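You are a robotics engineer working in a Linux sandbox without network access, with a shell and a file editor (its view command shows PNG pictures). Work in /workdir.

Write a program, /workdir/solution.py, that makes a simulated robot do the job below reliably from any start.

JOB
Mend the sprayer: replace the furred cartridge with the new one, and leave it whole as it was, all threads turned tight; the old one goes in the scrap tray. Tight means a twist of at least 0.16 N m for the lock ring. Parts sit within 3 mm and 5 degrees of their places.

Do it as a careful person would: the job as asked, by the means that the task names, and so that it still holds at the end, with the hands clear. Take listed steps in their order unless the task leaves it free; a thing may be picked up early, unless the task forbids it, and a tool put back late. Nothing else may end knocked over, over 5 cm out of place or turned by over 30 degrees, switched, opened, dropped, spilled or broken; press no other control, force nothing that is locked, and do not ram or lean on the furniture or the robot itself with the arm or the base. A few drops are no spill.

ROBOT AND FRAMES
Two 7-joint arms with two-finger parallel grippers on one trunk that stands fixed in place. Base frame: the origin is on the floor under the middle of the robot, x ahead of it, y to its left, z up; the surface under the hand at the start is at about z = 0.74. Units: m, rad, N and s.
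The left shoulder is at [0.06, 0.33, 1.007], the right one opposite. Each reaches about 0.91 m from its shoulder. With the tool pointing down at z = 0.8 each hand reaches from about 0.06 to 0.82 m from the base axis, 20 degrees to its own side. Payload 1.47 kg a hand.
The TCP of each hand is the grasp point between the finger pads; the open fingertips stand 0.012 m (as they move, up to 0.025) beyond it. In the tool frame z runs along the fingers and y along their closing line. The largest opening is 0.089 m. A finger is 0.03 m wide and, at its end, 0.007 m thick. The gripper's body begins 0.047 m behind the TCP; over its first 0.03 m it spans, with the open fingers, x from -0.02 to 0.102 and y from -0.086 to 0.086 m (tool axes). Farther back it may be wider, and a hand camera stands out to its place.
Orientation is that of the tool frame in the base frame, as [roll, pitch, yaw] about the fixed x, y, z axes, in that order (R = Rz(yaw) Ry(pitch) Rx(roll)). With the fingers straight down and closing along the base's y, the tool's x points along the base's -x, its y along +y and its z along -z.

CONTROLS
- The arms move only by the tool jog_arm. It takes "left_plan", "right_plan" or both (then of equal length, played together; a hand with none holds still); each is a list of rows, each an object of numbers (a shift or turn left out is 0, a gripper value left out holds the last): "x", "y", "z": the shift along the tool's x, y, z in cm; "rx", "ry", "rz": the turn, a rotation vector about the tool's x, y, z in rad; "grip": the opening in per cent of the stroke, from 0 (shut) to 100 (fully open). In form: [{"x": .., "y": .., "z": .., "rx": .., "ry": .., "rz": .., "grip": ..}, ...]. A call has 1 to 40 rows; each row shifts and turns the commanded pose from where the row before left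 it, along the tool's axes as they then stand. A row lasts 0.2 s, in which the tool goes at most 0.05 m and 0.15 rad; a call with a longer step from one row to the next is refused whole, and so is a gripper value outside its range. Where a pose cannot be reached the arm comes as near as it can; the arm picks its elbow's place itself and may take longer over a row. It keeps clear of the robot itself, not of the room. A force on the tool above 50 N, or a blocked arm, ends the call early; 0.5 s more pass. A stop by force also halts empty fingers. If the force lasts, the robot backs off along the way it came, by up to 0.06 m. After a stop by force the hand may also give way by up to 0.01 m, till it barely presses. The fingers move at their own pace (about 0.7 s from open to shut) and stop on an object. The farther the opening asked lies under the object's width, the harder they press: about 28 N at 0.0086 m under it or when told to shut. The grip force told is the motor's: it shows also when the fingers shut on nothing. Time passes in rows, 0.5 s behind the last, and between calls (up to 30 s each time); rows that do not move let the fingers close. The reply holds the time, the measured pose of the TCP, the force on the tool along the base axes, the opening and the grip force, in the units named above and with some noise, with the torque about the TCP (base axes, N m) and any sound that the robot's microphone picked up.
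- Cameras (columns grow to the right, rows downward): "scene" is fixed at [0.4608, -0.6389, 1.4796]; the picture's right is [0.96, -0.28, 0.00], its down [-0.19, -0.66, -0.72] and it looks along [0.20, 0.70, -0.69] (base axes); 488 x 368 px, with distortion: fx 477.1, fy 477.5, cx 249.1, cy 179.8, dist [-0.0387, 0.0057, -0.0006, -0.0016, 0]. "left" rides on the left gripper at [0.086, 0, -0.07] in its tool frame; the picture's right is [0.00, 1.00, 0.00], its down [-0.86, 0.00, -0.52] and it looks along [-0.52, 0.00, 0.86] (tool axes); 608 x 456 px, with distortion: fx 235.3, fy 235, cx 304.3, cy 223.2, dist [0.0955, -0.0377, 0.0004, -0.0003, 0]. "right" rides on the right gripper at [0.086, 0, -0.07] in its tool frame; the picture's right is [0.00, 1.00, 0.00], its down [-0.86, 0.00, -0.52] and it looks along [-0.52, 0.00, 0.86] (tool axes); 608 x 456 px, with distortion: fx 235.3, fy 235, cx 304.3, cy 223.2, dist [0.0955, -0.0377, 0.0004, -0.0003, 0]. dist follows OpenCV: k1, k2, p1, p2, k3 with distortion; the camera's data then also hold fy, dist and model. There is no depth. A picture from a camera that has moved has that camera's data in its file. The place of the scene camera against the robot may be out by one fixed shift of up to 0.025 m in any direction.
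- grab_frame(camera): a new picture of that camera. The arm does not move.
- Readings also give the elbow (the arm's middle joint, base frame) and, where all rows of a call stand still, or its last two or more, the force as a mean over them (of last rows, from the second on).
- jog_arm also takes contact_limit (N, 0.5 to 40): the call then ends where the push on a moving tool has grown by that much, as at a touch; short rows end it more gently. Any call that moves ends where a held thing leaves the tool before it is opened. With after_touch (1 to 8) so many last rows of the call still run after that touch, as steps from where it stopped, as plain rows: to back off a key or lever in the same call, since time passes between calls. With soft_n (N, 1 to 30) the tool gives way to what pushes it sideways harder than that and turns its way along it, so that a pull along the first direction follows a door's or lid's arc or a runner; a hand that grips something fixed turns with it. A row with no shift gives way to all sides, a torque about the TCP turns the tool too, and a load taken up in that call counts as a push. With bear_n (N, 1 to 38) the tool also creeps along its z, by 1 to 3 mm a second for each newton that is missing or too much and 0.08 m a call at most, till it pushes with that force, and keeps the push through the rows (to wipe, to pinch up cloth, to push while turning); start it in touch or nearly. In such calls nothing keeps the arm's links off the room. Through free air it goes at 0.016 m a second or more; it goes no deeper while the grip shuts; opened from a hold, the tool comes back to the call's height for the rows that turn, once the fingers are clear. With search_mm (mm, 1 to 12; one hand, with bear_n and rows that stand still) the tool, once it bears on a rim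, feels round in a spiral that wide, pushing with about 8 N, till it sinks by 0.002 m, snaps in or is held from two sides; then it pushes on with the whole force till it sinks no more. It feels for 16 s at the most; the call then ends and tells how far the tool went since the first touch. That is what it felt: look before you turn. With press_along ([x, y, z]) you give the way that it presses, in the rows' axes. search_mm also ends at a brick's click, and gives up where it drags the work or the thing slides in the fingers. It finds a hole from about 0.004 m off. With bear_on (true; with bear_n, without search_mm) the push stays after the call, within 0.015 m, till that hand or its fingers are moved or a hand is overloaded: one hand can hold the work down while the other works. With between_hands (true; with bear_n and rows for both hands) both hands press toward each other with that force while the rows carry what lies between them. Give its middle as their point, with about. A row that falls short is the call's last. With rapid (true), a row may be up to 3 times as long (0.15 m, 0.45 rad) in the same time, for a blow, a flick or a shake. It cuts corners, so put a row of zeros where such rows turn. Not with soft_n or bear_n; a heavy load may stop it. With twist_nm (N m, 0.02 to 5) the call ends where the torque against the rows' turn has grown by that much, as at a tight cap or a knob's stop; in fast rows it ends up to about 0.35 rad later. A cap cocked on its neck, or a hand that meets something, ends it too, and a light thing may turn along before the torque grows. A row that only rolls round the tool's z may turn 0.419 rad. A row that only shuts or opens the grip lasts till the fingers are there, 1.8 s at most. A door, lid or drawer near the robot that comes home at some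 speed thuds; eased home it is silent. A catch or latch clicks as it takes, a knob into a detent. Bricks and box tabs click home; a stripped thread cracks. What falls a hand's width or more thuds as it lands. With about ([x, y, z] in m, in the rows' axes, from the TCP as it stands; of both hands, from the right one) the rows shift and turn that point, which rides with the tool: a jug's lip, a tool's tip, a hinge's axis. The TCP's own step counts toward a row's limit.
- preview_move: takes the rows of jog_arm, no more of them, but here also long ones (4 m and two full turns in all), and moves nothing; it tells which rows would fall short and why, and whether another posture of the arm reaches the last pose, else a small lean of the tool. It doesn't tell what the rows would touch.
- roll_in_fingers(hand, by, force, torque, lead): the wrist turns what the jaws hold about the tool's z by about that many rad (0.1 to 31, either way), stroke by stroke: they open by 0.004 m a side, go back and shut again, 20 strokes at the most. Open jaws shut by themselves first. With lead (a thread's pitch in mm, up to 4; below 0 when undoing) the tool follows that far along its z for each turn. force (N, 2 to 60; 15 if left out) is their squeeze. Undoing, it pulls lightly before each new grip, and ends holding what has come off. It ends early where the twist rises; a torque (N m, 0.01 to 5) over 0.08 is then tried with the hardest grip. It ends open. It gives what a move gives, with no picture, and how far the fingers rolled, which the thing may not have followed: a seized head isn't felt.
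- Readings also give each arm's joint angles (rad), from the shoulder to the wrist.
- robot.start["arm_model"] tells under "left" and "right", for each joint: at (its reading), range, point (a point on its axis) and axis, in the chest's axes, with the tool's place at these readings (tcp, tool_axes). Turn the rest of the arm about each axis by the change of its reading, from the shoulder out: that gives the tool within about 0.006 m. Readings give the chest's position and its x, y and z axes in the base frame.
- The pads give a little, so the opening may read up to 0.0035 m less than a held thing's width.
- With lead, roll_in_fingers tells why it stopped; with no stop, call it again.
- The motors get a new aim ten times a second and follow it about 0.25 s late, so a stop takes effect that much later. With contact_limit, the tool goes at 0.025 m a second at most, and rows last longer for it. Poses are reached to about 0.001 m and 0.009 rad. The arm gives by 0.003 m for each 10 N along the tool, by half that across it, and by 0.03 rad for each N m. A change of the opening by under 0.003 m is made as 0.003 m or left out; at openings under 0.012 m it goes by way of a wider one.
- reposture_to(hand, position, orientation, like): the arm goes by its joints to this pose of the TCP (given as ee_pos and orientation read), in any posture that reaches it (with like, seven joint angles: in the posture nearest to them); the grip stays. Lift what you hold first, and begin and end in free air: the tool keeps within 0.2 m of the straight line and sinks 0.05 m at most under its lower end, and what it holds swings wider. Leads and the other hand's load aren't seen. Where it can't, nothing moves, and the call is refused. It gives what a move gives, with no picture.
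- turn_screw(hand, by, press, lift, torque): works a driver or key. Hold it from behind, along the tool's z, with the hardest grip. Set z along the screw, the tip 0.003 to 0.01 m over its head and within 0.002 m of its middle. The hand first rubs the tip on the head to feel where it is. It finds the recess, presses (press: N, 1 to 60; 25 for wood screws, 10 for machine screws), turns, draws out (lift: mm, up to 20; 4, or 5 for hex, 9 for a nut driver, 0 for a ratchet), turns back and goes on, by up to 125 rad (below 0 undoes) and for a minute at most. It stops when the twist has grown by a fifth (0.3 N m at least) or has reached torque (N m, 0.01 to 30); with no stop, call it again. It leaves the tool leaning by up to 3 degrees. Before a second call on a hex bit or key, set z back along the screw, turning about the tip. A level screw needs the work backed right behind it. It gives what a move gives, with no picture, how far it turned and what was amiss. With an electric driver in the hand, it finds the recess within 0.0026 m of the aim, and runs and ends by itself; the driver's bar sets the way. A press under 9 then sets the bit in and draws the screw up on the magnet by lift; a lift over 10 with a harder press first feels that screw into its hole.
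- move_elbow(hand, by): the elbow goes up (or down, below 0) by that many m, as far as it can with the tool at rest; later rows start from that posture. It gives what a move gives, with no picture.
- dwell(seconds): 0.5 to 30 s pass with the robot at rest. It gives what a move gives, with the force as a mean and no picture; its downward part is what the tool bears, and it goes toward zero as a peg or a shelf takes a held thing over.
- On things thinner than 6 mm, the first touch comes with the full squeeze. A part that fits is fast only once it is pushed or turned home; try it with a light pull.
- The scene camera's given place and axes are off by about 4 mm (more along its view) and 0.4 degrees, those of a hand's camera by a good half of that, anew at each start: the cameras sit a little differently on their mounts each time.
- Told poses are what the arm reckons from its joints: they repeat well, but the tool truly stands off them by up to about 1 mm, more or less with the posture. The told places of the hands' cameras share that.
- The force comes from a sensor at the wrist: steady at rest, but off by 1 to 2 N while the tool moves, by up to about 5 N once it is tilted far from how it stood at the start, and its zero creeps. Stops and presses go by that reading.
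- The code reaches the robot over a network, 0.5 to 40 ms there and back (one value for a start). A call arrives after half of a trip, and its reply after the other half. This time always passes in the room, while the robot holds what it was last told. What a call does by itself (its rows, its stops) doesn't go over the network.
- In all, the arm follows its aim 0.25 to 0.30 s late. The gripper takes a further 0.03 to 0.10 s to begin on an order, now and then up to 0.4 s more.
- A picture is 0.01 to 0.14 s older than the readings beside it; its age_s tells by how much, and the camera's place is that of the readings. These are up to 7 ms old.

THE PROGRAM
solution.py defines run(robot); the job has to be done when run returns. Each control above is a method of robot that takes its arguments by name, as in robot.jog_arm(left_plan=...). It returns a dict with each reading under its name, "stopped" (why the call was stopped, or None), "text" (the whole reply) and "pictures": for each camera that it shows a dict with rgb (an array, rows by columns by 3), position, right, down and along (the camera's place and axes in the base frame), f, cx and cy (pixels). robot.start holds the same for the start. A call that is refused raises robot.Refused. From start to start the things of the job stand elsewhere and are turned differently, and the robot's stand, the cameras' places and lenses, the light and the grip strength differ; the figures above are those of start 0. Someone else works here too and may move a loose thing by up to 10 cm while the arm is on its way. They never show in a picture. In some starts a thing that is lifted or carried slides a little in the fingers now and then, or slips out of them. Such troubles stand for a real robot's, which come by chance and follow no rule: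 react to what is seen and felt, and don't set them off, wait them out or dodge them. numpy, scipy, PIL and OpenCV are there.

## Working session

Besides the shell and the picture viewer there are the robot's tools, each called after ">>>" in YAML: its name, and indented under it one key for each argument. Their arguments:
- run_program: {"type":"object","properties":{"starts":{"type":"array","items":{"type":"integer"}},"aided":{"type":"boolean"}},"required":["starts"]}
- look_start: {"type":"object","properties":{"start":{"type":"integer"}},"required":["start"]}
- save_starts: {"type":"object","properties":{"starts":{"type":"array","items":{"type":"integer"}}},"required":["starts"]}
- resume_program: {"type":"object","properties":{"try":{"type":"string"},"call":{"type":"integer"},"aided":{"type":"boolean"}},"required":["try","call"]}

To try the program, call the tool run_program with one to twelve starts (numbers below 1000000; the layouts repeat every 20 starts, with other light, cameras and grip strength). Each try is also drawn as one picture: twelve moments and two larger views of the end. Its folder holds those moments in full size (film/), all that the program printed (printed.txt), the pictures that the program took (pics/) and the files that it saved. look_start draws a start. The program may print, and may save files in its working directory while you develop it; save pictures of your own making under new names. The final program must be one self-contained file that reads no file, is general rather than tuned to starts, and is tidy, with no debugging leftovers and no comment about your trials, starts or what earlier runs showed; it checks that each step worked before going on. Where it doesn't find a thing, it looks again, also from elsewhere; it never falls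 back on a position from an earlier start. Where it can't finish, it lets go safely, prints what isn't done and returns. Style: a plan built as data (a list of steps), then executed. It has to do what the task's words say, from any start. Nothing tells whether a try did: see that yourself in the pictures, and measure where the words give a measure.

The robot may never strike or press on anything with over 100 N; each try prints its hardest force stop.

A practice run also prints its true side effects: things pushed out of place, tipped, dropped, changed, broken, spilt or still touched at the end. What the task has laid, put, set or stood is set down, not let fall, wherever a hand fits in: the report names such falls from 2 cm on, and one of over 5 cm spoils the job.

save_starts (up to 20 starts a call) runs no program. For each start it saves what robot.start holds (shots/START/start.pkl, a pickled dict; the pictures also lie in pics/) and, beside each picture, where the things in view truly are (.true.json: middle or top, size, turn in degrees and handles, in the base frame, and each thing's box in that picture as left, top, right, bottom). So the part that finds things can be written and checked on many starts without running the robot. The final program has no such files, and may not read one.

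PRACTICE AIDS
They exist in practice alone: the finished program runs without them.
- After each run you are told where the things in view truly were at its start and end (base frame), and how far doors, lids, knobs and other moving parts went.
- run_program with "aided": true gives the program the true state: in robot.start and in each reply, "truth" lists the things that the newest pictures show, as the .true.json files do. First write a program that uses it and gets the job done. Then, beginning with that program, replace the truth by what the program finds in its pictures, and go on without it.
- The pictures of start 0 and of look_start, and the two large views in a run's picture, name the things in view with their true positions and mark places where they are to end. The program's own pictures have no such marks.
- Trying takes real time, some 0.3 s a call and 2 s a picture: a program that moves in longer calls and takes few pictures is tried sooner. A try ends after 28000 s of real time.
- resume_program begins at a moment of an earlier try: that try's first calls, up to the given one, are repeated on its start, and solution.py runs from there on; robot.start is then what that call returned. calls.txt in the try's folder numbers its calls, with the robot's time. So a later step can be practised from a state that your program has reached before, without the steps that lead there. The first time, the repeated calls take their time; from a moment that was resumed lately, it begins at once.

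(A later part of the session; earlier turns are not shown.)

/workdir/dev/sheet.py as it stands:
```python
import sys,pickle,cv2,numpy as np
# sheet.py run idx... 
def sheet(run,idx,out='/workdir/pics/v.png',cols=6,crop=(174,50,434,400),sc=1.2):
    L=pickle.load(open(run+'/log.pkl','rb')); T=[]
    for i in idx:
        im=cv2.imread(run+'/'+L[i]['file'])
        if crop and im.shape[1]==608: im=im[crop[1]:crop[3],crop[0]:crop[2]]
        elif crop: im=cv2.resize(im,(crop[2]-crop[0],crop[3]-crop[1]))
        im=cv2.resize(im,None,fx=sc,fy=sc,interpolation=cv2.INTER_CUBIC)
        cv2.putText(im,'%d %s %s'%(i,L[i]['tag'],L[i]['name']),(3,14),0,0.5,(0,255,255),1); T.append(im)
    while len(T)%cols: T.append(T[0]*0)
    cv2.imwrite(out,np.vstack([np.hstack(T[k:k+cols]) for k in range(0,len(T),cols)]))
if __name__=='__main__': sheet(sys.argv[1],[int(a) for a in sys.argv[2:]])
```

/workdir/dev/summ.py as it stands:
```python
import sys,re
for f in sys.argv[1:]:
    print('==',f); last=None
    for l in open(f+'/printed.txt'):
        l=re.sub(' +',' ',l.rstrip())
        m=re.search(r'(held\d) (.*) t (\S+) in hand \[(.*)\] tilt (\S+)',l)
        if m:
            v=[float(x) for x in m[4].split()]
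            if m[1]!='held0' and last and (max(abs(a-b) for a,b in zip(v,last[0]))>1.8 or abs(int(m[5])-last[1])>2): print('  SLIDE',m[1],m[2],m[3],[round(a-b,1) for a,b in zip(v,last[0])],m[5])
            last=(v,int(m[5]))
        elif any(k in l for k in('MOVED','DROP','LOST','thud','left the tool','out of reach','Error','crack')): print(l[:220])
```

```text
   placed spray rose (array([ 0.57, -0.02,  0.84]), 0)
    held0 lock ring t 311.3 in hand [0.6608 0.1258 6.3998] tilt 0 w 0.0559 28.0
    held1 lock ring t 313.9 in hand [1.0033 0.5028 5.9992] tilt 0 w 0.0559 27.8
    held2 lock ring t 316.4 in hand [ 0.8406 -0.2262  5.6976] tilt 0 w 0.0559 27.7
    held3 lock ring t 317.4 in hand [0.6045 0.6752 5.4999] tilt 0 w 0.0559 27.7
l down lock ring 4.8 t 323.5 p [ 0.5697 -0.0192  0.8378] F [-4.8  2.2  5.8] w 0.0559 gf 28.2 j7 0.093 
    held4 lock ring t 323.5 in hand [0.7129 0.4788 5.7994] tilt 0 w 0.0559 28.2
l stroke 2.5 T 0.04 None t 328.4 p [ 0.5714 -0.0198  0.837 ] F [ 1.8 -1.6  2.9] w 0.0559 gf 27.7 j7 -2.384 
l stroke 7.4 T -0.02 None t 352.6 p [ 0.5695 -0.0196  0.8359] F [ 0.5 -0.7  0.5] w 0.0557 gf 27.5 j7 -2.4 
l stroke 12.4 T 0.00 None t 375.5 p [ 0.5697 -0.0196  0.8346] F [ 1.8 -0.2  0.6] w 0.0547 gf 28.1 j7 -2.395 
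l stroke 14.1 T -0.13 stopped in row 15 (left hand): the torque grew by the amount asked; the commanded pose is now the measured one t 393.5 p [ 0.5717 -0.0195  0.833 ] F [ 1.2 -0.1  0.4] w 0.0557 gf 27.9 j7 0.838 ['stopped in row 15 (left hand): the torque grew by the amount asked; the commanded pose is now the measured one']
   T 0.15 0.81
   T 0.18 0.773
   T 0.21 0.738
   T 0.24 0.703
   T 0.25 0.665
   T 0.27 0.628
   placed lock ring (array([ 0.57 , -0.02 ,  0.827]), 0)
    held0 rubber bumper t 414.4 in hand [ -1.0251 -24.6479  26.088 ] tilt 1 w 0.0085 28.6
    held1 rubber bumper t 416.9 in hand [ -1.2302 -24.5561  26.7876] tilt 1 w 0.0085 27.9
    held2 rubber bumper t 419.3 in hand [ -0.5011 -24.8627  26.9385] tilt 1 w 0.0085 27.6
    held3 rubber bumper t 420.2 in hand [ -0.5563 -25.0784  27.0173] tilt 1 w 0.0085 28.5
l down rubber bumper 8.7 t 423.7 p [ 0.5562 -0.041   0.8762] F [0.2 0.4 0.2] w 0.0085 gf 27.8 j7 0.129 
    held4 rubber bumper t 423.7 in hand [ -0.3117 -25.109   26.2168] tilt 1 w 0.0085 27.8
   placed rubber bumper (array([ 0.57 , -0.019,  0.842]), 0)
l press t 431.8 p [ 0.5689 -0.0211  0.8756] F [ 0.2 -0.1 23.2] w 0.0488 gf 6.1 j7 0.082 ['heard: snap']
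l STOP [ 0.5689 -0.0211  0.89  ] t 433.1 p [ 0.567  -0.0188  0.8763] F [0.6 0.1 1.1] w 0.0467 gf 0.2 j7 0.082 ['stopped in row 1 (left hand): the held thing left the tool; the commanded pose is now the measured one']
(array([ 0.57, -0.02,  0.84]), 0)

start 6: the program ran to its end; ended at 436 s after 334 calls; force stops 0; side effects: none; picture: runs/015_start6/film.png
truly, at the start (base frame, m): new cartridge middle [0.549, 0.204, 0.764], turned -109.0 degrees; spray rose middle [0.62, 0.03, 0.84], turned -90.0 degrees; lock ring middle [0.62, 0.03, 0.827], turned -90.0 degrees; rubber bumper middle [0.62, 0.03, 0.84], turned -90.0 degrees; spray scrap top [0.64, -0.21, 0.744], turned -90.0 degrees; white parts tray middle [0.637, 0.258, 0.746], turned -109.0 degrees
truly, at the end (base frame, m): spray rose middle [0.62, 0.031, 0.84], turned -91.0 degrees; lock ring middle [0.62, 0.03, 0.827], turned 151.0 degrees; rubber bumper middle [0.62, 0.03, 0.84], turned -88.0 degrees; furred cartridge middle [0.64, -0.21, 0.764], turned -110.0 degrees; spray scrap top [0.64, -0.21, 0.744], turned -90.0 degrees; white parts tray middle [0.637, 0.258, 0.746], turned -109.0 degrees; scrap tray middle [0.64, -0.21, 0.755], turned -90.0 degrees
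pray rose t 289.1 in hand [ 0.8785  0.9949 15.5006] tilt 0 w 0.0408 27.5
   placed spray rose (array([0.621, 0.029, 0.84 ]), 0)
    held0 lock ring t 301.6 in hand [0.179  1.4297 5.4949] tilt 0 w 0.0553 27.9
    held1 lock ring t 304.2 in hand [-0.0575  0.5175  5.7982] tilt 0 w 0.0553 27.9
    held2 lock ring t 306.6 in hand [0.4559 0.7613 6.3018] tilt 1 w 0.0553 28.2
    held3 lock ring t 307.5 in hand [-0.4444  1.0187  6.4051] tilt 1 w 0.0553 28.5
l STOP [0.6209 0.0306 0.833 ] t 313.6 p [0.6212 0.0302 0.8392] F [ 0.2  0.6 -1.3] w 0.0547 gf 28.2 j7 0.073 
l down lock ring 6.2 t 313.6 p [0.6212 0.0302 0.8392] F [ 0.2  0.6 -1.3] w 0.0547 gf 28.2 j7 0.073 
    held4 lock ring t 313.6 in hand [-0.9535  0.7339  5.2031] tilt 0 w 0.0547 28.2
l stroke 2.5 T 0.01 None t 317.9 p [0.6207 0.031  0.8408] F [ 0.5  0.  -1.1] w 0.0547 gf 27.1 j7 -2.423 
l stroke 7.5 T -0.01 None t 342.0 p [0.6207 0.0304 0.8355] F [ 0.3 -0.9 -5.3] w 0.0556 gf 27.5 j7 -2.417 
l stroke 12.4 T 0.05 None t 368.2 p [0.6202 0.0305 0.8348] F [-2.6  1.3 -0.3] w 0.0559 gf 27.5 j7 -2.431 
l stroke 16.7 T -0.14 stopped in row 33 (left hand): the torque grew by the amount asked; the commanded pose is now the measured one t 388.7 p [0.6207 0.0308 0.8329] F [-1.4  0.3  0. ] w 0.0556 gf 27.9 j7 -1.681 ['stopped in row 33 (left hand): the torque grew by the amount asked; the commanded pose is now the measured one']
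   T 0.17 -1.709
   T 0.19 -1.745
   T 0.22 -1.777
   T 0.22 -1.817
   T 0.25 -1.852
   T 0.26 -1.89
   placed lock ring (array([0.62 , 0.03 , 0.827]), 0)
    held0 rubber bumper t 410.2 in hand [  0.1158 -24.1554  27.6137] tilt 1 w 0.0088 28.0
    held1 rubber bumper t 412.6 in hand [ -0.3513 -24.3019  27.4639] tilt 1 w 0.0088 28.3
    held2 rubber bumper t 415.0 in hand [ -0.0627 -23.7481  27.2096] tilt 1 w 0.0088 28.3
    held3 rubber bumper t 415.8 in hand [  0.3203 -23.9529  27.8397] tilt 1 w 0.0088 27.5
l down rubber bumper 8.5 t 419.1 p [0.6083 0.0091 0.876 ] F [ 0.4  0.2 -0.2] w 0.0088 gf 27.8 j7 0.113 
    held4 rubber bumper t 419.1 in hand [  0.2875 -23.9049  28.0387] tilt 1 w 0.0088 27.8
   placed rubber bumper (array([0.62 , 0.03 , 0.842]), 0)
l press t 427.8 p [0.6205 0.0298 0.8762] F [-0.7  1.  23.2] w 0.0491 gf 6.0 j7 0.073 ['heard: snap']
l STOP [0.6205 0.0298 0.89  ] t 429.2 p [0.6196 0.0303 0.8771] F [0.4 0.2 0.2] w 0.0467 gf 0.6 j7 0.075 ['stopped in row 1 (left hand): the held thing left the tool; the commanded pose is now the measured one']
(array([0.62, 0.03, 0.84]), 0)

start 7: the program ran to its end; ended at 448 s after 341 calls; force stops 0; side effects: none; picture: runs/015_start7/film.png
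truly, at the start (base frame, m): new cartridge middle [0.613, 0.191, 0.764], turned -114.0 degrees; spray rose middle [0.67, -0.02, 0.84], turned -90.0 degrees; lock ring middle [0.67, -0.02, 0.827], turned -90.0 degrees; rubber bumper middle [0.67, -0.02, 0.84], turned -90.0 degrees; spray scrap top [0.69, -0.26, 0.744], turned -90.0 degrees; scrap tray middle [0.69, -0.26, 0.755], turned -90.0 degrees
truly, at the end (base frame, m): new cartridge middle [0.67, -0.02, 0.818], turned -130.0 degrees; swirl ring middle [0.669, -0.02, 0.829], turned -90.0 degrees; spray rose middle [0.67, -0.02, 0.84], turned -89.0 degrees; lock ring middle [0.67, -0.02, 0.827], turned -56.0 degrees; rubber bumper middle [0.67, -0.02, 0.84], turned -91.0 degrees; furred cartridge middle [0.69, -0.261, 0.764], turned -108.0 degrees; spray scrap top [0.69, -0.26, 0.744], turned -90.0 degrees; scrap tray middle [0.69, -0.26, 0.755], turned -90.0 degrees
704 15.6086] tilt 0 w 0.0409 27.5
   placed spray rose (array([ 0.67, -0.02,  0.84]), 0)
    held0 lock ring t 316.8 in hand [-0.4917  1.3357  6.0979] tilt 0 w 0.056 27.6
    held1 lock ring t 319.4 in hand [-0.1103  0.6328  6.299 ] tilt 0 w 0.056 27.2
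    held2 lock ring t 322.2 in hand [-0.276   1.2393  5.9932] tilt 0 w 0.056 27.4
    held3 lock ring t 323.9 in hand [-0.3651  1.1929  5.7934] tilt 0 w 0.056 28.0
r STOP [ 0.6696 -0.0188  0.833 ] t 331.8 p [ 0.6694 -0.0184  0.8377] F [-0.4  0.6  0. ] w 0.056 gf 27.6 j7 0.005 
r down lock ring 4.7 t 331.8 p [ 0.6694 -0.0184  0.8377] F [-0.4  0.6  0. ] w 0.056 gf 27.6 j7 0.005 
    held4 lock ring t 331.8 in hand [-0.1954  1.6778  5.7059] tilt 0 w 0.056 27.6
r stroke 2.5 T 0.04 None t 337.0 p [ 0.6682 -0.0193  0.8367] F [-4.8 -3.6 -1.3] w 0.056 gf 27.9 j7 2.534 
r stroke 7.6 T -0.01 None t 362.6 p [ 0.6689 -0.0186  0.8349] F [-1.   1.6 -1.7] w 0.0553 gf 26.6 j7 2.546 
r stroke 12.6 T 0.04 None t 386.9 p [ 0.6688 -0.0187  0.8329] F [-1.8 -1.2 -0.2] w 0.0556 gf 27.7 j7 2.552 
r stroke 14.4 T -0.14 stopped in row 15 (right hand): the torque grew by the amount asked; the commanded pose is now the measured one t 403.6 p [ 0.6688 -0.0194  0.8336] F [ 0.   0.1 -0.5] w 0.056 gf 28.2 j7 -0.71 ['stopped in row 15 (right hand): the torque grew by the amount asked; the commanded pose is now the measured one']
   T 0.15 -0.681
   T 0.2 -0.644
   T 0.22 -0.607
   T 0.23 -0.572
   T 0.25 -0.534
   T 0.29 -0.501
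   placed lock ring (array([ 0.67 , -0.02 ,  0.827]), 0)
    held0 rubber bumper t 422.7 in hand [ -0.017  -23.716   26.8331] tilt 2 w 0.0091 27.9
    held1 rubber bumper t 425.1 in hand [  0.0362 -23.7165  26.733 ] tilt 2 w 0.0091 28.4
    held2 rubber bumper t 427.5 in hand [  0.2706 -23.568   27.2376] tilt 1 w 0.0091 27.9
    held3 rubber bumper t 428.5 in hand [  0.6396 -23.6125  26.7376] tilt 1 w 0.0091 27.6
r down rubber bumper 8.1 t 431.9 p [ 0.6801 -0.0411  0.8756] F [-0.1  0.4 -0.6] w 0.0091 gf 27.8 j7 0.0 
    held4 rubber bumper t 431.9 in hand [  0.5043 -23.3449  26.6372] tilt 1 w 0.0091 27.8
   placed rubber bumper (array([ 0.67 , -0.02 ,  0.842]), 0)
r press t 439.9 p [ 0.6709 -0.0198  0.8726] F [-1.6 -0.9 23.9] w 0.0497 gf 6.9 j7 0.035 ['heard: snap']
r STOP [ 0.6691 -0.0212  0.89  ] t 441.5 p [ 0.6668 -0.0217  0.8828] F [-0.1  0.5 -0.9] w 0.0458 gf 0.1 j7 0.033 ['stopped in row 1 (right hand): the held thing left the tool; the commanded pose is now the measured one']
(array([ 0.67, -0.02,  0.84]), 0)

start 8: the program ran to its end; ended at 438 s after 337 calls; force stops 0; side effects: none; picture: runs/015_start8/film.png
truly, at the start (base frame, m): new cartridge middle [0.417, 0.209, 0.764], turned -110.0 degrees; spray rose middle [0.57, 0.03, 0.84], turned -90.0 degrees; lock ring middle [0.57, 0.03, 0.827], turned -90.0 degrees; rubber bumper middle [0.57, 0.03, 0.84], turned -90.0 degrees; spray scrap top [0.59, -0.21, 0.744], turned -90.0 degrees; white parts tray middle [0.505, 0.263, 0.746], turned -110.0 degrees; scrap tray middle [0.59, -0.21, 0.755], turned -90.0 degrees
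truly, at the end (base frame, m): spray rose middle [0.57, 0.03, 0.84], turned -89.0 degrees; lock ring middle [0.57, 0.03, 0.827], turned -55.0 degrees; rubber bumper middle [0.57, 0.03, 0.84], turned -92.0 degrees; furred cartridge middle [0.59, -0.21, 0.764], turned -114.0 degrees; spray scrap top [0.59, -0.21, 0.744], turned -90.0 degrees; white parts tray middle [0.505, 0.263, 0.746], turned -110.0 degrees; scrap tray middle [0.59, -0.21, 0.755], turned -90.0 degrees
ray rose t 295.0 in hand [-0.211   0.6776 16.1999] tilt 0 w 0.0408 28.2
   placed spray rose (array([0.571, 0.03 , 0.84 ]), 0)
    held0 lock ring t 307.8 in hand [0.7844 1.409  6.7007] tilt 0 w 0.0556 27.4
    held1 lock ring t 310.4 in hand [0.7841 1.5386 6.1056] tilt 0 w 0.0556 27.6
    held2 lock ring t 312.8 in hand [0.2837 1.7026 5.3945] tilt 0 w 0.0556 27.8
    held3 lock ring t 313.8 in hand [0.7609 1.3139 5.8953] tilt 0 w 0.0556 28.2
l STOP [0.5701 0.0316 0.833 ] t 320.0 p [0.5701 0.0314 0.8378] F [-0.6  0.   0.4] w 0.0552 gf 27.9 j7 -0.007 
l down lock ring 4.8 t 320.0 p [0.5701 0.0314 0.8378] F [-0.6  0.   0.4] w 0.0552 gf 27.9 j7 -0.007 
    held4 lock ring t 320.0 in hand [0.624  1.2781 5.7954] tilt 0 w 0.0552 27.9
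l stroke 2.5 T 0.01 None t 324.4 p [0.5699 0.0316 0.8369] F [-0.4  0.  -3. ] w 0.0552 gf 27.0 j7 -2.498 
l stroke 7.5 T -0.01 None t 349.3 p [0.57   0.0316 0.8354] F [ 1.2 -1.4 -4.3] w 0.056 gf 27.6 j7 -2.498 
l stroke 12.5 T 0.04 None t 373.1 p [0.5702 0.0314 0.8337] F [-1.   2.6  0. ] w 0.056 gf 27.8 j7 -2.489 
l stroke 14.2 T -0.11 stopped in row 15 (left hand): the torque grew by the amount asked; the commanded pose is now the measured one t 390.1 p [0.5705 0.0316 0.833 ] F [-1.   0.4 -0.1] w 0.0552 gf 27.4 j7 0.778 ['stopped in row 15 (left hand): the torque grew by the amount asked; the commanded pose is now the measured one']
   T 0.15 0.749
   T 0.17 0.712
   T 0.2 0.675
   T 0.24 0.641
   T 0.23 0.607
   T 0.25 0.569
   T 0.28 0.532
   placed lock ring (array([0.57 , 0.03 , 0.827]), 0)
    held0 rubber bumper t 410.2 in hand [  1.0166 -23.9084  27.0361] tilt 1 w 0.0088 28.6
    held1 rubber bumper t 412.7 in hand [  0.6067 -23.9982  26.9098] tilt 1 w 0.0088 27.2
    held2 rubber bumper t 415.1 in hand [  0.7983 -24.2652  25.8173] tilt 1 w 0.0088 28.0
    held3 rubber bumper t 415.9 in hand [  0.5779 -23.4318  26.3362] tilt 1 w 0.0088 27.9
l down rubber bumper 9.0 t 420.9 p [0.558  0.01   0.8765] F [-0.3  0.  -0.2] w 0.0088 gf 28.0 j7 0.045 
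    held4 rubber bumper t 420.9 in hand [  0.3193 -23.2801  26.5365] tilt 1 w 0.0088 28.0
   placed rubber bumper (array([0.57 , 0.03 , 0.842]), 0)
l press t 429.6 p [0.5698 0.0299 0.8741] F [-2.  1. 24.] w 0.0484 gf 6.1 j7 -0.003 ['heard: snap']
l STOP [0.5698 0.0299 0.89  ] t 430.8 p [0.5676 0.0317 0.875 ] F [ 0.1 -0.3  0.9] w 0.046 gf 0.7 j7 -0.007 ['stopped in row 1 (left hand): the held thing left the tool; the commanded pose is now the measured one']
(array([0.57, 0.03, 0.84]), 0)

start 9: the program ran to its end; ended at 435 s after 341 calls; force stops 0; side effects: none; picture: runs/015_start9/film.png
truly, at the start (base frame, m): new cartridge middle [0.545, 0.18, 0.764], turned -90.0 degrees; spray rose middle [0.57, -0.02, 0.84], turned -90.0 degrees; lock ring middle [0.57, -0.02, 0.827], turned -90.0 degrees; rubber bumper middle [0.57, -0.02, 0.84], turned -90.0 degrees; spray scrap top [0.59, -0.26, 0.744], turned -90.0 degrees; scrap tray middle [0.59, -0.26, 0.755], turned -90.0 degrees; white parts tray middle [0.61, 0.26, 0.746], turned -90.0 degrees
truly, at the end (base frame, m): spray rose middle [0.57, -0.02, 0.84], turned -89.0 degrees; lock ring middle [0.57, -0.02, 0.827], turned -53.0 degrees; rubber bumper middle [0.57, -0.02, 0.84], turned -91.0 degrees; furred cartridge middle [0.592, -0.26, 0.764], turned -114.0 degrees; spray scrap top [0.59, -0.26, 0.744], turned -90.0 degrees; scrap tray middle [0.59, -0.26, 0.755], turned -90.0 degrees; white parts tray middle [0.61, 0.26, 0.746], turned -90.0 degrees
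 0.0273 16.1001] tilt 0 w 0.0406 27.6
   placed spray rose (array([ 0.57, -0.02,  0.84]), 0)
    held0 lock ring t 307.6 in hand [ 0.6399 -0.0138  6.6   ] tilt 0 w 0.0562 27.7
    held1 lock ring t 310.2 in hand [ 0.0709 -0.0838  5.6998] tilt 0 w 0.0562 27.5
    held2 lock ring t 312.6 in hand [-0.2826 -0.1802  5.899 ] tilt 0 w 0.0562 27.9
    held3 lock ring t 313.6 in hand [0.1729 0.1167 5.8006] tilt 0 w 0.0562 27.7
l STOP [ 0.57   -0.0199  0.833 ] t 319.7 p [ 0.5699 -0.0196  0.8378] F [ 0.3 -0.1  0.1] w 0.0562 gf 27.9 j7 0.093 
l down lock ring 4.8 t 319.7 p [ 0.5699 -0.0196  0.8378] F [ 0.3 -0.1  0.1] w 0.0562 gf 27.9 j7 0.093 
    held4 lock ring t 319.7 in hand [0.2863 0.2817 5.8008] tilt 0 w 0.0562 27.9
l stroke 2.5 T 0.04 None t 324.1 p [ 0.5698 -0.0198  0.837 ] F [-2.4  1.9 -0.7] w 0.0562 gf 27.6 j7 -2.396 
l stroke 7.5 T -0.02 None t 348.0 p [ 0.5696 -0.0194  0.8356] F [ 1.8 -2.  -4. ] w 0.0562 gf 28.0 j7 -2.395 
l stroke 12.4 T 0.04 None t 372.4 p [ 0.5698 -0.0198  0.8344] F [3.3 0.3 0.1] w 0.0554 gf 28.1 j7 -2.396 
l stroke 14.2 T -0.13 stopped in row 15 (left hand): the torque grew by the amount asked; the commanded pose is now the measured one t 388.5 p [ 0.5698 -0.0195  0.833 ] F [-0.6  0.4  0.2] w 0.0554 gf 28.0 j7 0.848 ['stopped in row 15 (left hand): the torque grew by the amount asked; the commanded pose is now the measured one']
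   T 0.16 0.82
   T 0.18 0.782
   T 0.19 0.747
   T 0.23 0.709
   T 0.25 0.672
   T 0.28 0.641
   placed lock ring (array([ 0.57 , -0.02 ,  0.827]), 0)
    held0 rubber bumper t 407.7 in hand [  0.1775 -24.8119  26.76  ] tilt 1 w 0.0086 28.2
    held1 rubber bumper t 410.1 in hand [ -0.0833 -24.7728  27.0112] tilt 1 w 0.0086 28.0
    held2 rubber bumper t 412.6 in hand [  0.1048 -25.0081  27.3401] tilt 1 w 0.0086 27.6
    held3 rubber bumper t 413.4 in hand [ -0.3689 -24.8362  26.6887] tilt 1 w 0.0086 27.9
l down rubber bumper 8.6 t 416.8 p [ 0.5561 -0.0413  0.8761] F [-0.4  0.2 -0.5] w 0.0086 gf 27.9 j7 0.127 
    held4 rubber bumper t 416.8 in hand [ -0.6564 -25.3318  26.1912] tilt 2 w 0.0086 27.9
   placed rubber bumper (array([ 0.57 , -0.02 ,  0.842]), 0)
l press t 425.4 p [ 0.5696 -0.0205  0.8744] F [-1.2 -0.1 23.4] w 0.0488 gf 5.6 j7 0.084 ['heard: snap']
l STOP [ 0.5696 -0.0205  0.89  ] t 426.7 p [ 0.5675 -0.0187  0.8752] F [ 0.  -0.8  0.8] w 0.0468 gf 0.2 j7 0.082 ['stopped in row 1 (left hand): the held thing left the tool; the commanded pose is now the measured one']
(array([ 0.57, -0.02,  0.84]), 0)

start 10: the program ran to its end; ended at 271 s after 223 calls; force stops 0; side effects: none; picture: runs/015_start10/film.png
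truly, at the start (base frame, m): new cartridge middle [0.577, 0.262, 0.764], turned -83.0 degrees; spray rose middle [0.57, 0.08, 0.84], turned -90.0 degrees; lock ring middle [0.57, 0.08, 0.827], turned -90.0 degrees; rubber bumper middle [0.57, 0.08, 0.84], turned -90.0 degrees; spray scrap top [0.59, -0.16, 0.744], turned -90.0 degrees; scrap tray middle [0.59, -0.16, 0.755], turned -90.0 degrees
truly, at the end (base frame, m): new cartridge middle [0.57, 0.08, 0.818], turned -102.0 degrees; swirl ring middle [0.522, -0.222, 0.757], turned 114.0 degrees; spray rose middle [0.491, -0.031, 0.75], turned -104.0 degrees; lock ring middle [0.4, -0.031, 0.758], turned 100.0 degrees; rubber bumper middle [0.36, 0.06, 0.752], turned -105.0 degrees; furred cartridge middle [0.591, -0.161, 0.764], turned -111.0 degrees; spray scrap top [0.59, -0.16, 0.744], turned -90.0 degrees; scrap tray middle [0.59, -0.16, 0.755], turned -90.0 degrees; white parts tray middle [0.632, 0.35, 0.746], turned -83.0 degrees
swirl ring t 173.9 in hand [-0.2675 -0.032  16.7002] tilt 0 w 0.034 27.7
    held1 swirl ring t 175.3 in hand [-0.7585 -0.1244 17.2006] tilt 0 w 0.034 27.9
    held2 swirl ring t 178.3 in hand [-0.8253 -0.0849 17.4015] tilt 0 w 0.034 28.2
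    held3 swirl ring t 179.7 in hand [ 0.1042 -0.0354 17.5002] tilt 0 w 0.034 27.6
l STOP [ 0.31  -0.03   0.763] t 182.8 p [ 0.3102 -0.0304  0.7675] F [ 0.1  0.4 -0.4] w 0.034 gf 28.0 j7 0.031 
l down swirl ring 0.5 t 182.8 p [ 0.3102 -0.0304  0.7675] F [ 0.1  0.4 -0.4] w 0.034 gf 28.0 j7 0.031 
    held4 swirl ring t 182.8 in hand [-0.4426 -0.074  16.5   ] tilt 0 w 0.034 28.0
scrap right 0.0
    held0 furred cartridge t 200.1 in hand [-0.3328 -0.373  27.8986] tilt 0 w 0.0181 27.9
    held1 furred cartridge t 201.5 in hand [-0.2032  0.1048 28.3   ] tilt 0 w 0.0181 28.5
    held2 furred cartridge t 204.1 in hand [ 0.4542 -0.5143 27.6967] tilt 0 w 0.0181 27.9
    held3 furred cartridge t 206.1 in hand [-0.3716 -0.0955 27.6991] tilt 0 w 0.0181 28.1
r STOP [ 0.5901 -0.1603  0.788 ] t 209.3 p [ 0.591  -0.1607  0.7918] F [ 0.2 -0.3  0.3] w 0.0181 gf 28.1 j7 0.15 
r down furred cartridge -0.2 t 209.3 p [ 0.591  -0.1607  0.7918] F [ 0.2 -0.3  0.3] w 0.0181 gf 28.1 j7 0.15 
    held4 furred cartridge t 209.3 in hand [-0.1468  0.1859 27.8006] tilt 0 w 0.0181 28.1
    held0 new cartridge t 229.8 in hand [-0.1289  0.0798 28.3005] tilt 0 w 0.0177 28.1
    held1 new cartridge t 232.1 in hand [ 0.595  -0.1218 27.9998] tilt 0 w 0.0177 28.0
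    held2 new cartridge t 234.3 in hand [ 0.004   0.2242 28.0998] tilt 0 w 0.0177 28.7
    held3 new cartridge t 235.1 in hand [-0.0531  0.2246 28.1998] tilt 0 w 0.0177 27.4
l down new cartridge 0.2 t 239.7 p [0.5703 0.0799 0.8462] F [-2.2  1.7  6.6] w 0.0177 gf 27.8 j7 -0.061 
    held4 new cartridge t 239.7 in hand [-0.3134 -0.059  28.2   ] tilt 0 w 0.0177 27.8
   placed new cartridge (array([0.57 , 0.08 , 0.818]), 0)
    held0 swirl ring t 252.0 in hand [ 0.2671 -0.0224 15.2993] tilt 0 w 0.034 27.7
    held1 swirl ring t 254.6 in hand [ 0.7458  0.0978 15.7005] tilt 0 w 0.034 28.0
l STOP [0.57  0.08  0.905] t 257.5 p [0.5329 0.0642 0.9041] F [ 0.1  0.4 -0.6] w 0.0 gf 14.6 j7 -0.038 ['heard: thud', 'stopped in row 11 (left hand): the held thing left the tool; the commanded pose is now the measured one']
    held2 swirl ring t 257.5 in hand [  9.0391 159.8872 147.6937] tilt 90 w 0.0 14.6
   DROP swirl ring (array([ 0.522, -0.222,  0.757]), 90)
LOST swirl ring lies (array([ 0.522, -0.222,  0.757]), 90)

start 11: the program ran to its end; ended at 443 s after 342 calls; force stops 0; side effects: none; picture: runs/015_start11/film.png
truly, at the start (base frame, m): new cartridge middle [0.514, 0.161, 0.764], turned -71.0 degrees; spray rose middle [0.57, -0.02, 0.84], turned -90.0 degrees; lock ring middle [0.57, -0.02, 0.827], turned -90.0 degrees; rubber bumper middle [0.57, -0.02, 0.84], turned -90.0 degrees; spray scrap top [0.59, -0.26, 0.744], turned -90.0 degrees; scrap tray middle [0.59, -0.26, 0.755], turned -90.0 degrees; white parts tray middle [0.548, 0.258, 0.746], turned -71.0 degrees
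truly, at the end (base frame, m): spray rose middle [0.57, -0.02, 0.84], turned -90.0 degrees; lock ring middle [0.57, -0.02, 0.827], turned -53.0 degrees; rubber bumper middle [0.57, -0.02, 0.84], turned -85.0 degrees; furred cartridge middle [0.59, -0.26, 0.764], turned -114.0 degrees; spray scrap top [0.59, -0.26, 0.744], turned -90.0 degrees; white parts tray middle [0.548, 0.258, 0.746], turned -71.0 degrees; scrap tray middle [0.59, -0.26, 0.755], turned -90.0 degrees
 15.4062] tilt 0 w 0.0403 28.2
   placed spray rose (array([ 0.571, -0.02 ,  0.84 ]), 0)
    held0 lock ring t 316.3 in hand [-0.1728  0.7383  5.8004] tilt 0 w 0.0559 27.5
    held1 lock ring t 319.8 in hand [-0.0592  0.0768  6.4   ] tilt 0 w 0.0559 27.6
    held2 lock ring t 322.2 in hand [0.1002 0.2936 6.5003] tilt 0 w 0.0559 27.2
    held3 lock ring t 323.2 in hand [-0.6829 -0.1394  6.1012] tilt 0 w 0.0559 27.8
l STOP [ 0.5706 -0.0204  0.833 ] t 330.1 p [ 0.5706 -0.0199  0.8382] F [ 0.2 -0.2  0.4] w 0.0559 gf 27.8 j7 0.07 
l down lock ring 5.2 t 330.1 p [ 0.5706 -0.0199  0.8382] F [ 0.2 -0.2  0.4] w 0.0559 gf 27.8 j7 0.07 
    held4 lock ring t 330.1 in hand [-0.4259  0.4254  6.2006] tilt 0 w 0.0559 27.8
l stroke 2.5 T 0.04 None t 335.7 p [ 0.5698 -0.0196  0.8372] F [-1.1  2.7 -2. ] w 0.0559 gf 27.4 j7 -2.412 
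l stroke 7.5 T 0.04 None t 358.2 p [ 0.5708 -0.0196  0.8362] F [-0.3  2.5 -0.1] w 0.0559 gf 28.0 j7 -2.412 
l stroke 12.4 T -0.04 None t 380.4 p [ 0.5704 -0.0195  0.8338] F [ 1.4 -1.4 -4. ] w 0.0551 gf 28.1 j7 -2.405 
l stroke 14.1 T -0.15 stopped in row 14 (left hand): the torque grew by the amount asked; the commanded pose is now the measured one t 398.4 p [ 0.5694 -0.0198  0.8341] F [-0.1 -0.4  0. ] w 0.0555 gf 28.1 j7 0.826 ['stopped in row 14 (left hand): the torque grew by the amount asked; the commanded pose is now the measured one']
   T 0.17 0.798
   T 0.2 0.761
   T 0.22 0.726
   T 0.24 0.688
   T 0.25 0.654
   T 0.28 0.618
   placed lock ring (array([ 0.57 , -0.02 ,  0.827]), 0)
    held0 rubber bumper t 417.6 in hand [ -0.3246 -24.5782  26.5907] tilt 1 w 0.0085 27.6
    held1 rubber bumper t 420.1 in hand [ -0.3381 -25.3905  26.4603] tilt 1 w 0.0085 28.0
    held2 rubber bumper t 422.5 in hand [ -0.6407 -24.7461  26.762 ] tilt 1 w 0.0085 28.0
    held3 rubber bumper t 423.3 in hand [ -0.0498 -24.8404  27.0852] tilt 1 w 0.0085 28.2
l down rubber bumper 8.5 t 426.7 p [ 0.5559 -0.0408  0.876 ] F [ 0.1  0.  -0.1] w 0.0085 gf 28.2 j7 0.126 
    held4 rubber bumper t 426.7 in hand [ -0.0822 -25.1445  26.9851] tilt 1 w 0.0085 28.2
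   placed rubber bumper (array([ 0.57 , -0.02 ,  0.842]), 0)
l press t 435.0 p [ 0.5702 -0.0204  0.8752] F [-0.1  0.2 23.3] w 0.0481 gf 5.8 j7 0.077 ['heard: snap']
l STOP [ 0.5702 -0.0204  0.89  ] t 436.2 p [ 0.5683 -0.0189  0.876 ] F [ 0.4 -0.4  1.4] w 0.0459 gf 0.2 j7 0.075 ['stopped in row 1 (left hand): the held thing left the tool; the commanded pose is now the measured one']
(array([ 0.57, -0.02,  0.84]), 0)

start 12: the program ran to its end; ended at 138 s after 82 calls; force stops 0; side effects: none; picture: runs/015_start12/film.png
truly, at the start (base frame, m): new cartridge middle [0.52, 0.26, 0.764], turned -82.0 degrees; spray rose middle [0.62, 0.08, 0.84], turned -90.0 degrees; lock ring middle [0.62, 0.08, 0.827], turned -90.0 degrees; rubber bumper middle [0.62, 0.08, 0.84], turned -90.0 degrees; spray scrap top [0.64, -0.16, 0.744], turned -90.0 degrees; white parts tray middle [0.573, 0.349, 0.746], turned -82.0 degrees; scrap tray middle [0.64, -0.16, 0.755], turned -90.0 degrees
truly, at the end (base frame, m): new cartridge middle [0.52, 0.26, 0.764], turned -82.0 degrees; spray rose middle [0.62, 0.08, 0.84], turned -90.0 degrees; lock ring middle [0.62, 0.08, 0.832], turned 117.0 degrees; rubber bumper middle [0.411, 0.06, 0.752], turned -104.0 degrees; spray scrap top [0.64, -0.16, 0.744], turned -90.0 degrees; scrap tray middle [0.64, -0.16, 0.755], turned -90.0 degrees; sprayer leaflet middle [0.909, -0.034, 0.873], turned -86.0 degrees; white parts tray middle [0.573, 0.349, 0.746], turned -82.0 degrees
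work left 0.5562996506374643 0.6348412022859814
    held0 rubber bumper t 48.0 in hand [ 0.     -0.0188 11.8   ] tilt 0 w 0.0588 23.0
l heard t 49.3 p [0.6196 0.0801 0.9047] F [ 0.3 -0.1 -0.5] w 0.0588 gf 23.4 j7 -0.054 ['heard: pop']
    held1 rubber bumper t 49.3 in hand [ 0.4061 -0.0528 11.7001] tilt 0 w 0.0588 23.4
    held2 rubber bumper t 51.7 in hand [-0.27    0.2039 11.502 ] tilt 0 w 0.0588 23.2
    held3 rubber bumper t 53.1 in hand [-0.5359  0.2703 11.0004] tilt 0 w 0.0588 23.4
l STOP [0.4102 0.06   0.76  ] t 56.4 p [0.4106 0.0601 0.7634] F [ 0.  -0.2  0.5] w 0.0588 gf 23.0 j7 -0.016 
l down rubber bumper -0.6 t 56.4 p [0.4106 0.0601 0.7634] F [ 0.  -0.2  0.5] w 0.0588 gf 23.0 j7 -0.016 
    held4 rubber bumper t 56.4 in hand [ 0.3773 -0.1958 11.3995] tilt 0 w 0.0588 23.0
   breakaway -0.3
l stroke 2.7 T -0.04 t 73.7 p [0.6202 0.0796 0.8343] F [-0.8 -2.5  2.8] w 0.0559 gf 25.6 j7 2.478 
l stroke 8.1 T -0.05 t 93.2 p [0.6198 0.0798 0.8357] F [-1.4  0.1  4. ] w 0.0559 gf 25.9 j7 2.435 
l stroke 13.5 T -0.04 t 114.0 p [0.6201 0.0796 0.8378] F [-1.3  1.1  3.5] w 0.0557 gf 25.1 j7 2.44 
l stroke 16.2 T -0.02 t 131.7 p [0.62   0.08   0.8382] F [ 0.  -0.2  3.1] w 0.0552 gf 25.6 j7 -0.035 
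   pull 0.01090000000000002 -3.9000000000000004
    held0 lock ring t 133.6 in hand [0.1107 0.2518 6.1012] tilt 0 w 0.0552 25.4
l STOP [0.62  0.08  0.905] t 135.2 p [0.6197 0.0805 0.9046] F [ 0.1 -0.3  0.5] w 0.0 gf 20.9 j7 -0.031 ['stopped in row 4 (left hand): the held thing left the tool; the commanded pose is now the measured one']
    held1 lock ring t 135.2 in hand [ 0.1881  0.0724 72.6021] tilt 0 w 0.0 20.9
   DROP lock ring (array([0.62 , 0.08 , 0.832]), 0)
LOST dropped in taking apart

start 13: the program ran to its end; ended at 434 s after 335 calls; force stops 0; side effects: none; picture: runs/015_start13/film.png
truly, at the start (base frame, m): new cartridge middle [0.514, 0.242, 0.764], turned -112.0 degrees; spray rose middle [0.62, 0.03, 0.84], turned -90.0 degrees; lock ring middle [0.62, 0.03, 0.827], turned -90.0 degrees; rubber bumper middle [0.62, 0.03, 0.84], turned -90.0 degrees; spray scrap top [0.64, -0.21, 0.744], turned -90.0 degrees; scrap tray middle [0.64, -0.21, 0.755], turned -90.0 degrees; white parts tray middle [0.605, 0.291, 0.746], turned -112.0 degrees
truly, at the end (base frame, m): spray rose middle [0.62, 0.03, 0.84], turned -90.0 degrees; lock ring middle [0.62, 0.03, 0.827], turned -58.0 degrees; rubber bumper middle [0.62, 0.03, 0.84], turned -87.0 degrees; furred cartridge middle [0.641, -0.21, 0.764], turned -112.0 degrees; spray scrap top [0.64, -0.21, 0.744], turned -90.0 degrees; white parts tray middle [0.605, 0.291, 0.746], turned -112.0 degrees; scrap tray middle [0.64, -0.21, 0.755], turned -90.0 degrees

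l down spray rose -0.3 t 287.6 p [0.621  0.0291 0.8557] F [-1.2  0.5  4.8] w 0.0409 gf 28.0 j7 0.049 
    held4 spray rose t 287.6 in hand [ 0.0472  0.1131 15.6998] tilt 0 w 0.0409 28.0
   placed spray rose (array([0.621, 0.029, 0.84 ]), 0)
    held0 lock ring t 301.5 in hand [ 0.2231 -0.0869  6.4994] tilt 0 w 0.0547 27.5
    held1 lock ring t 304.1 in hand [ 0.3601 -0.2329  6.4989] tilt 0 w 0.0547 27.7
    held2 lock ring t 306.5 in hand [-0.0678 -0.7546  6.6004] tilt 0 w 0.0547 28.0
    held3 lock ring t 307.4 in hand [0.1354 0.0369 6.7   ] tilt 0 w 0.0547 28.2
l down lock ring 5.1 t 313.4 p [0.6199 0.0297 0.8381] F [-2.9  1.5  6.5] w 0.0547 gf 27.3 j7 0.056 
    held4 lock ring t 313.4 in hand [-0.0536 -0.3214  6.0995] tilt 0 w 0.0547 27.3
l stroke 2.5 T 0.03 None t 320.1 p [0.6197 0.0301 0.8375] F [-5.1  2.6  5.8] w 0.0547 gf 28.0 j7 -2.429 
l stroke 7.4 T -0.03 None t 341.6 p [0.6198 0.0297 0.8359] F [ 0.6 -0.2 -0.1] w 0.0557 gf 27.8 j7 -2.426 
l stroke 12.4 T -0.03 None t 366.8 p [0.6202 0.0298 0.8345] F [ 2.  -1.9 -4.1] w 0.056 gf 28.1 j7 -2.424 
l stroke 14.2 T -0.17 stopped in row 15 (left hand): the torque grew by the amount asked; the commanded pose is now the measured one t 384.9 p [0.6195 0.0296 0.8351] F [-0.1 -0.8  0.4] w 0.0557 gf 27.5 j7 0.798 ['stopped in row 15 (left hand): the torque grew by the amount asked; the commanded pose is now the measured one']
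   T 0.16 0.768
   T 0.19 0.737
   T 0.2 0.7
   T 0.23 0.66
   T 0.23 0.627
   T 0.31 0.586
   placed lock ring (array([0.62 , 0.03 , 0.827]), 0)
    held0 rubber bumper t 405.3 in hand [  0.296  -24.8817  27.6151] tilt 1 w 0.0087 28.1
    held1 rubber bumper t 407.9 in hand [  0.3972 -24.9484  29.4148] tilt 1 w 0.0087 27.7
    held2 rubber bumper t 410.4 in hand [  0.1472 -24.8554  28.491 ] tilt 1 w 0.0087 28.0
    held3 rubber bumper t 411.2 in hand [  0.2693 -24.6107  28.9602] tilt 1 w 0.0087 27.3
l down rubber bumper 8.5 t 414.5 p [0.6084 0.0084 0.876 ] F [ 0.4 -0.4  0. ] w 0.0087 gf 28.0 j7 0.106 
    held4 rubber bumper t 414.5 in hand [  0.1811 -24.5637  28.9605] tilt 1 w 0.0087 28.0
   placed rubber bumper (array([0.62 , 0.03 , 0.842]), 0)
l press t 424.6 p [0.6199 0.0292 0.8747] F [-0.6 -0.3 23.4] w 0.0492 gf 6.0 j7 0.07 ['heard: snap']
l STOP [0.6199 0.0292 0.89  ] t 425.8 p [0.6178 0.0312 0.8757] F [ 0.7 -0.8  0.7] w 0.0467 gf 0.6 j7 0.066 ['stopped in row 1 (left hand): the held thing left the tool; the commanded pose is now the measured one']
(array([0.62, 0.03, 0.84]), 0)
```

```bash
cd /workdir; python3 dev/summ.py runs/015_start* | grep -v "stopped in row 1 (.* hand): the held thing left"; grep -h "pull" runs/015_start*/printed.txt | tr '\n' ';'; python3 dev/sheet.py runs/015_start10 65 66 67 68 69 70
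```

```text
== runs/015_start1
== runs/015_start10
l STOP [0.57 0.08 0.905] t 257.5 p [0.5329 0.0642 0.9041] F [ 0.1 0.4 -0.6] w 0.0 gf 14.6 j7 -0.038 ['heard: thud', 'stopped in row 11 (left hand): the held thing left the tool; the commanded pose is now the measured one
  SLIDE held2 swirl ring 257.5 [8.3, 159.8, 132.0] 90
 DROP swirl ring (array([ 0.522, -0.222, 0.757]), 90)
LOST swirl ring lies (array([ 0.522, -0.222, 0.757]), 90)
== runs/015_start11
== runs/015_start12
l STOP [0.62 0.08 0.905] t 135.2 p [0.6197 0.0805 0.9046] F [ 0.1 -0.3 0.5] w 0.0 gf 20.9 j7 -0.031 ['stopped in row 4 (left hand): the held thing left the tool; the commanded pose is now the measured one']
  SLIDE held1 lock ring 135.2 [0.1, -0.2, 66.5] 0
 DROP lock ring (array([0.62 , 0.08 , 0.832]), 0)
LOST dropped in taking apart
== runs/015_start13
  SLIDE held3 lock ring 136.8 [1.7, 1.1, 25.9] 0
== runs/015_start3
== runs/015_start4
== runs/015_start5
== runs/015_start6
== runs/015_start7
== runs/015_start8
== runs/015_start9
   pull 0.011200000000000099 -3.5;   pull 0.011300000000000088 -3.5;   pull 0.011199999999999988 -3.3;   pull 0.01090000000000002 -3.9000000000000004;   pull 0.01090000000000002 -3.4000000000000004;   pull 0.010399999999999965 -3.3000000000000003;   pull 0.011500000000000066 -3.9;   pull 0.010600000000000054 -2.9000000000000004;   pull 0.009800000000000031 -5.3;   pull 0.010399999999999965 -5.1;   pull 0.010099999999999998 -3.2;   pull 0.01100000000000001 -3.6;
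```

View /workdir/pics/v.png

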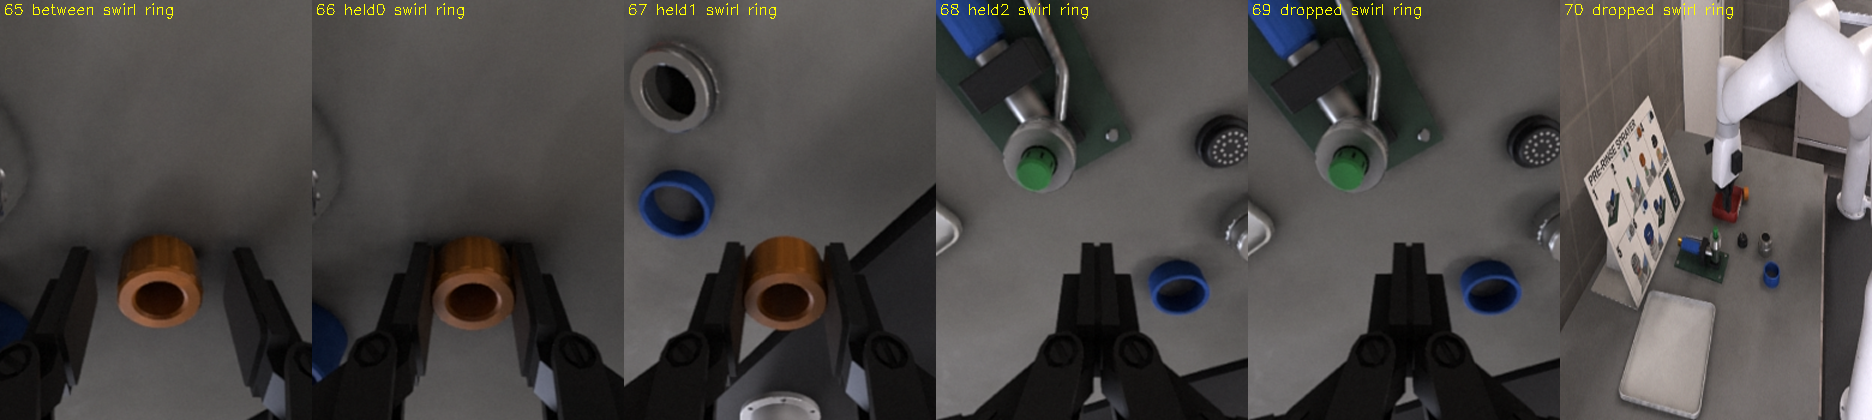

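```bash
cd /workdir && python3 - <<'E'
import sys; sys.path.insert(0,'dev')
import pickle,cv2,numpy as np
run='runs/015_start9'
L=pickle.load(open(run+'/log.pkl','rb'))
sel=[]
for want in [('held2','rubber bumper'),('held2','lock ring'),('between','spray rose'),('between','swirl ring'),('between','furred cartridge'),('between','new cartridge'),('bore',None),('stackB','spray rose')]:
    i=[k for k,l in enumerate(L) if (l['tag'],l['name'])==want][-1 if want[0]=='between' else 0]; sel.append(i)
T=[]
for i in sel:
    im=cv2.imread(run+'/'+L[i]['file'])
    c=im[205:375,224:384] if L[i]['tag'].startswith('held') else im[190:330,238:370] if L[i]['tag']=='between' else im[150:290,238:370]
    c=np.clip((c/255.)**0.7*300,0,255).astype('uint8')
    T.append(cv2.resize(c,(470,500),interpolation=cv2.INTER_CUBIC))
cv2.imwrite('pics/v.png',np.vstack([np.hstack(T[:4]),np.hstack(T[4:])]))
E
```

```text
(no output)
```

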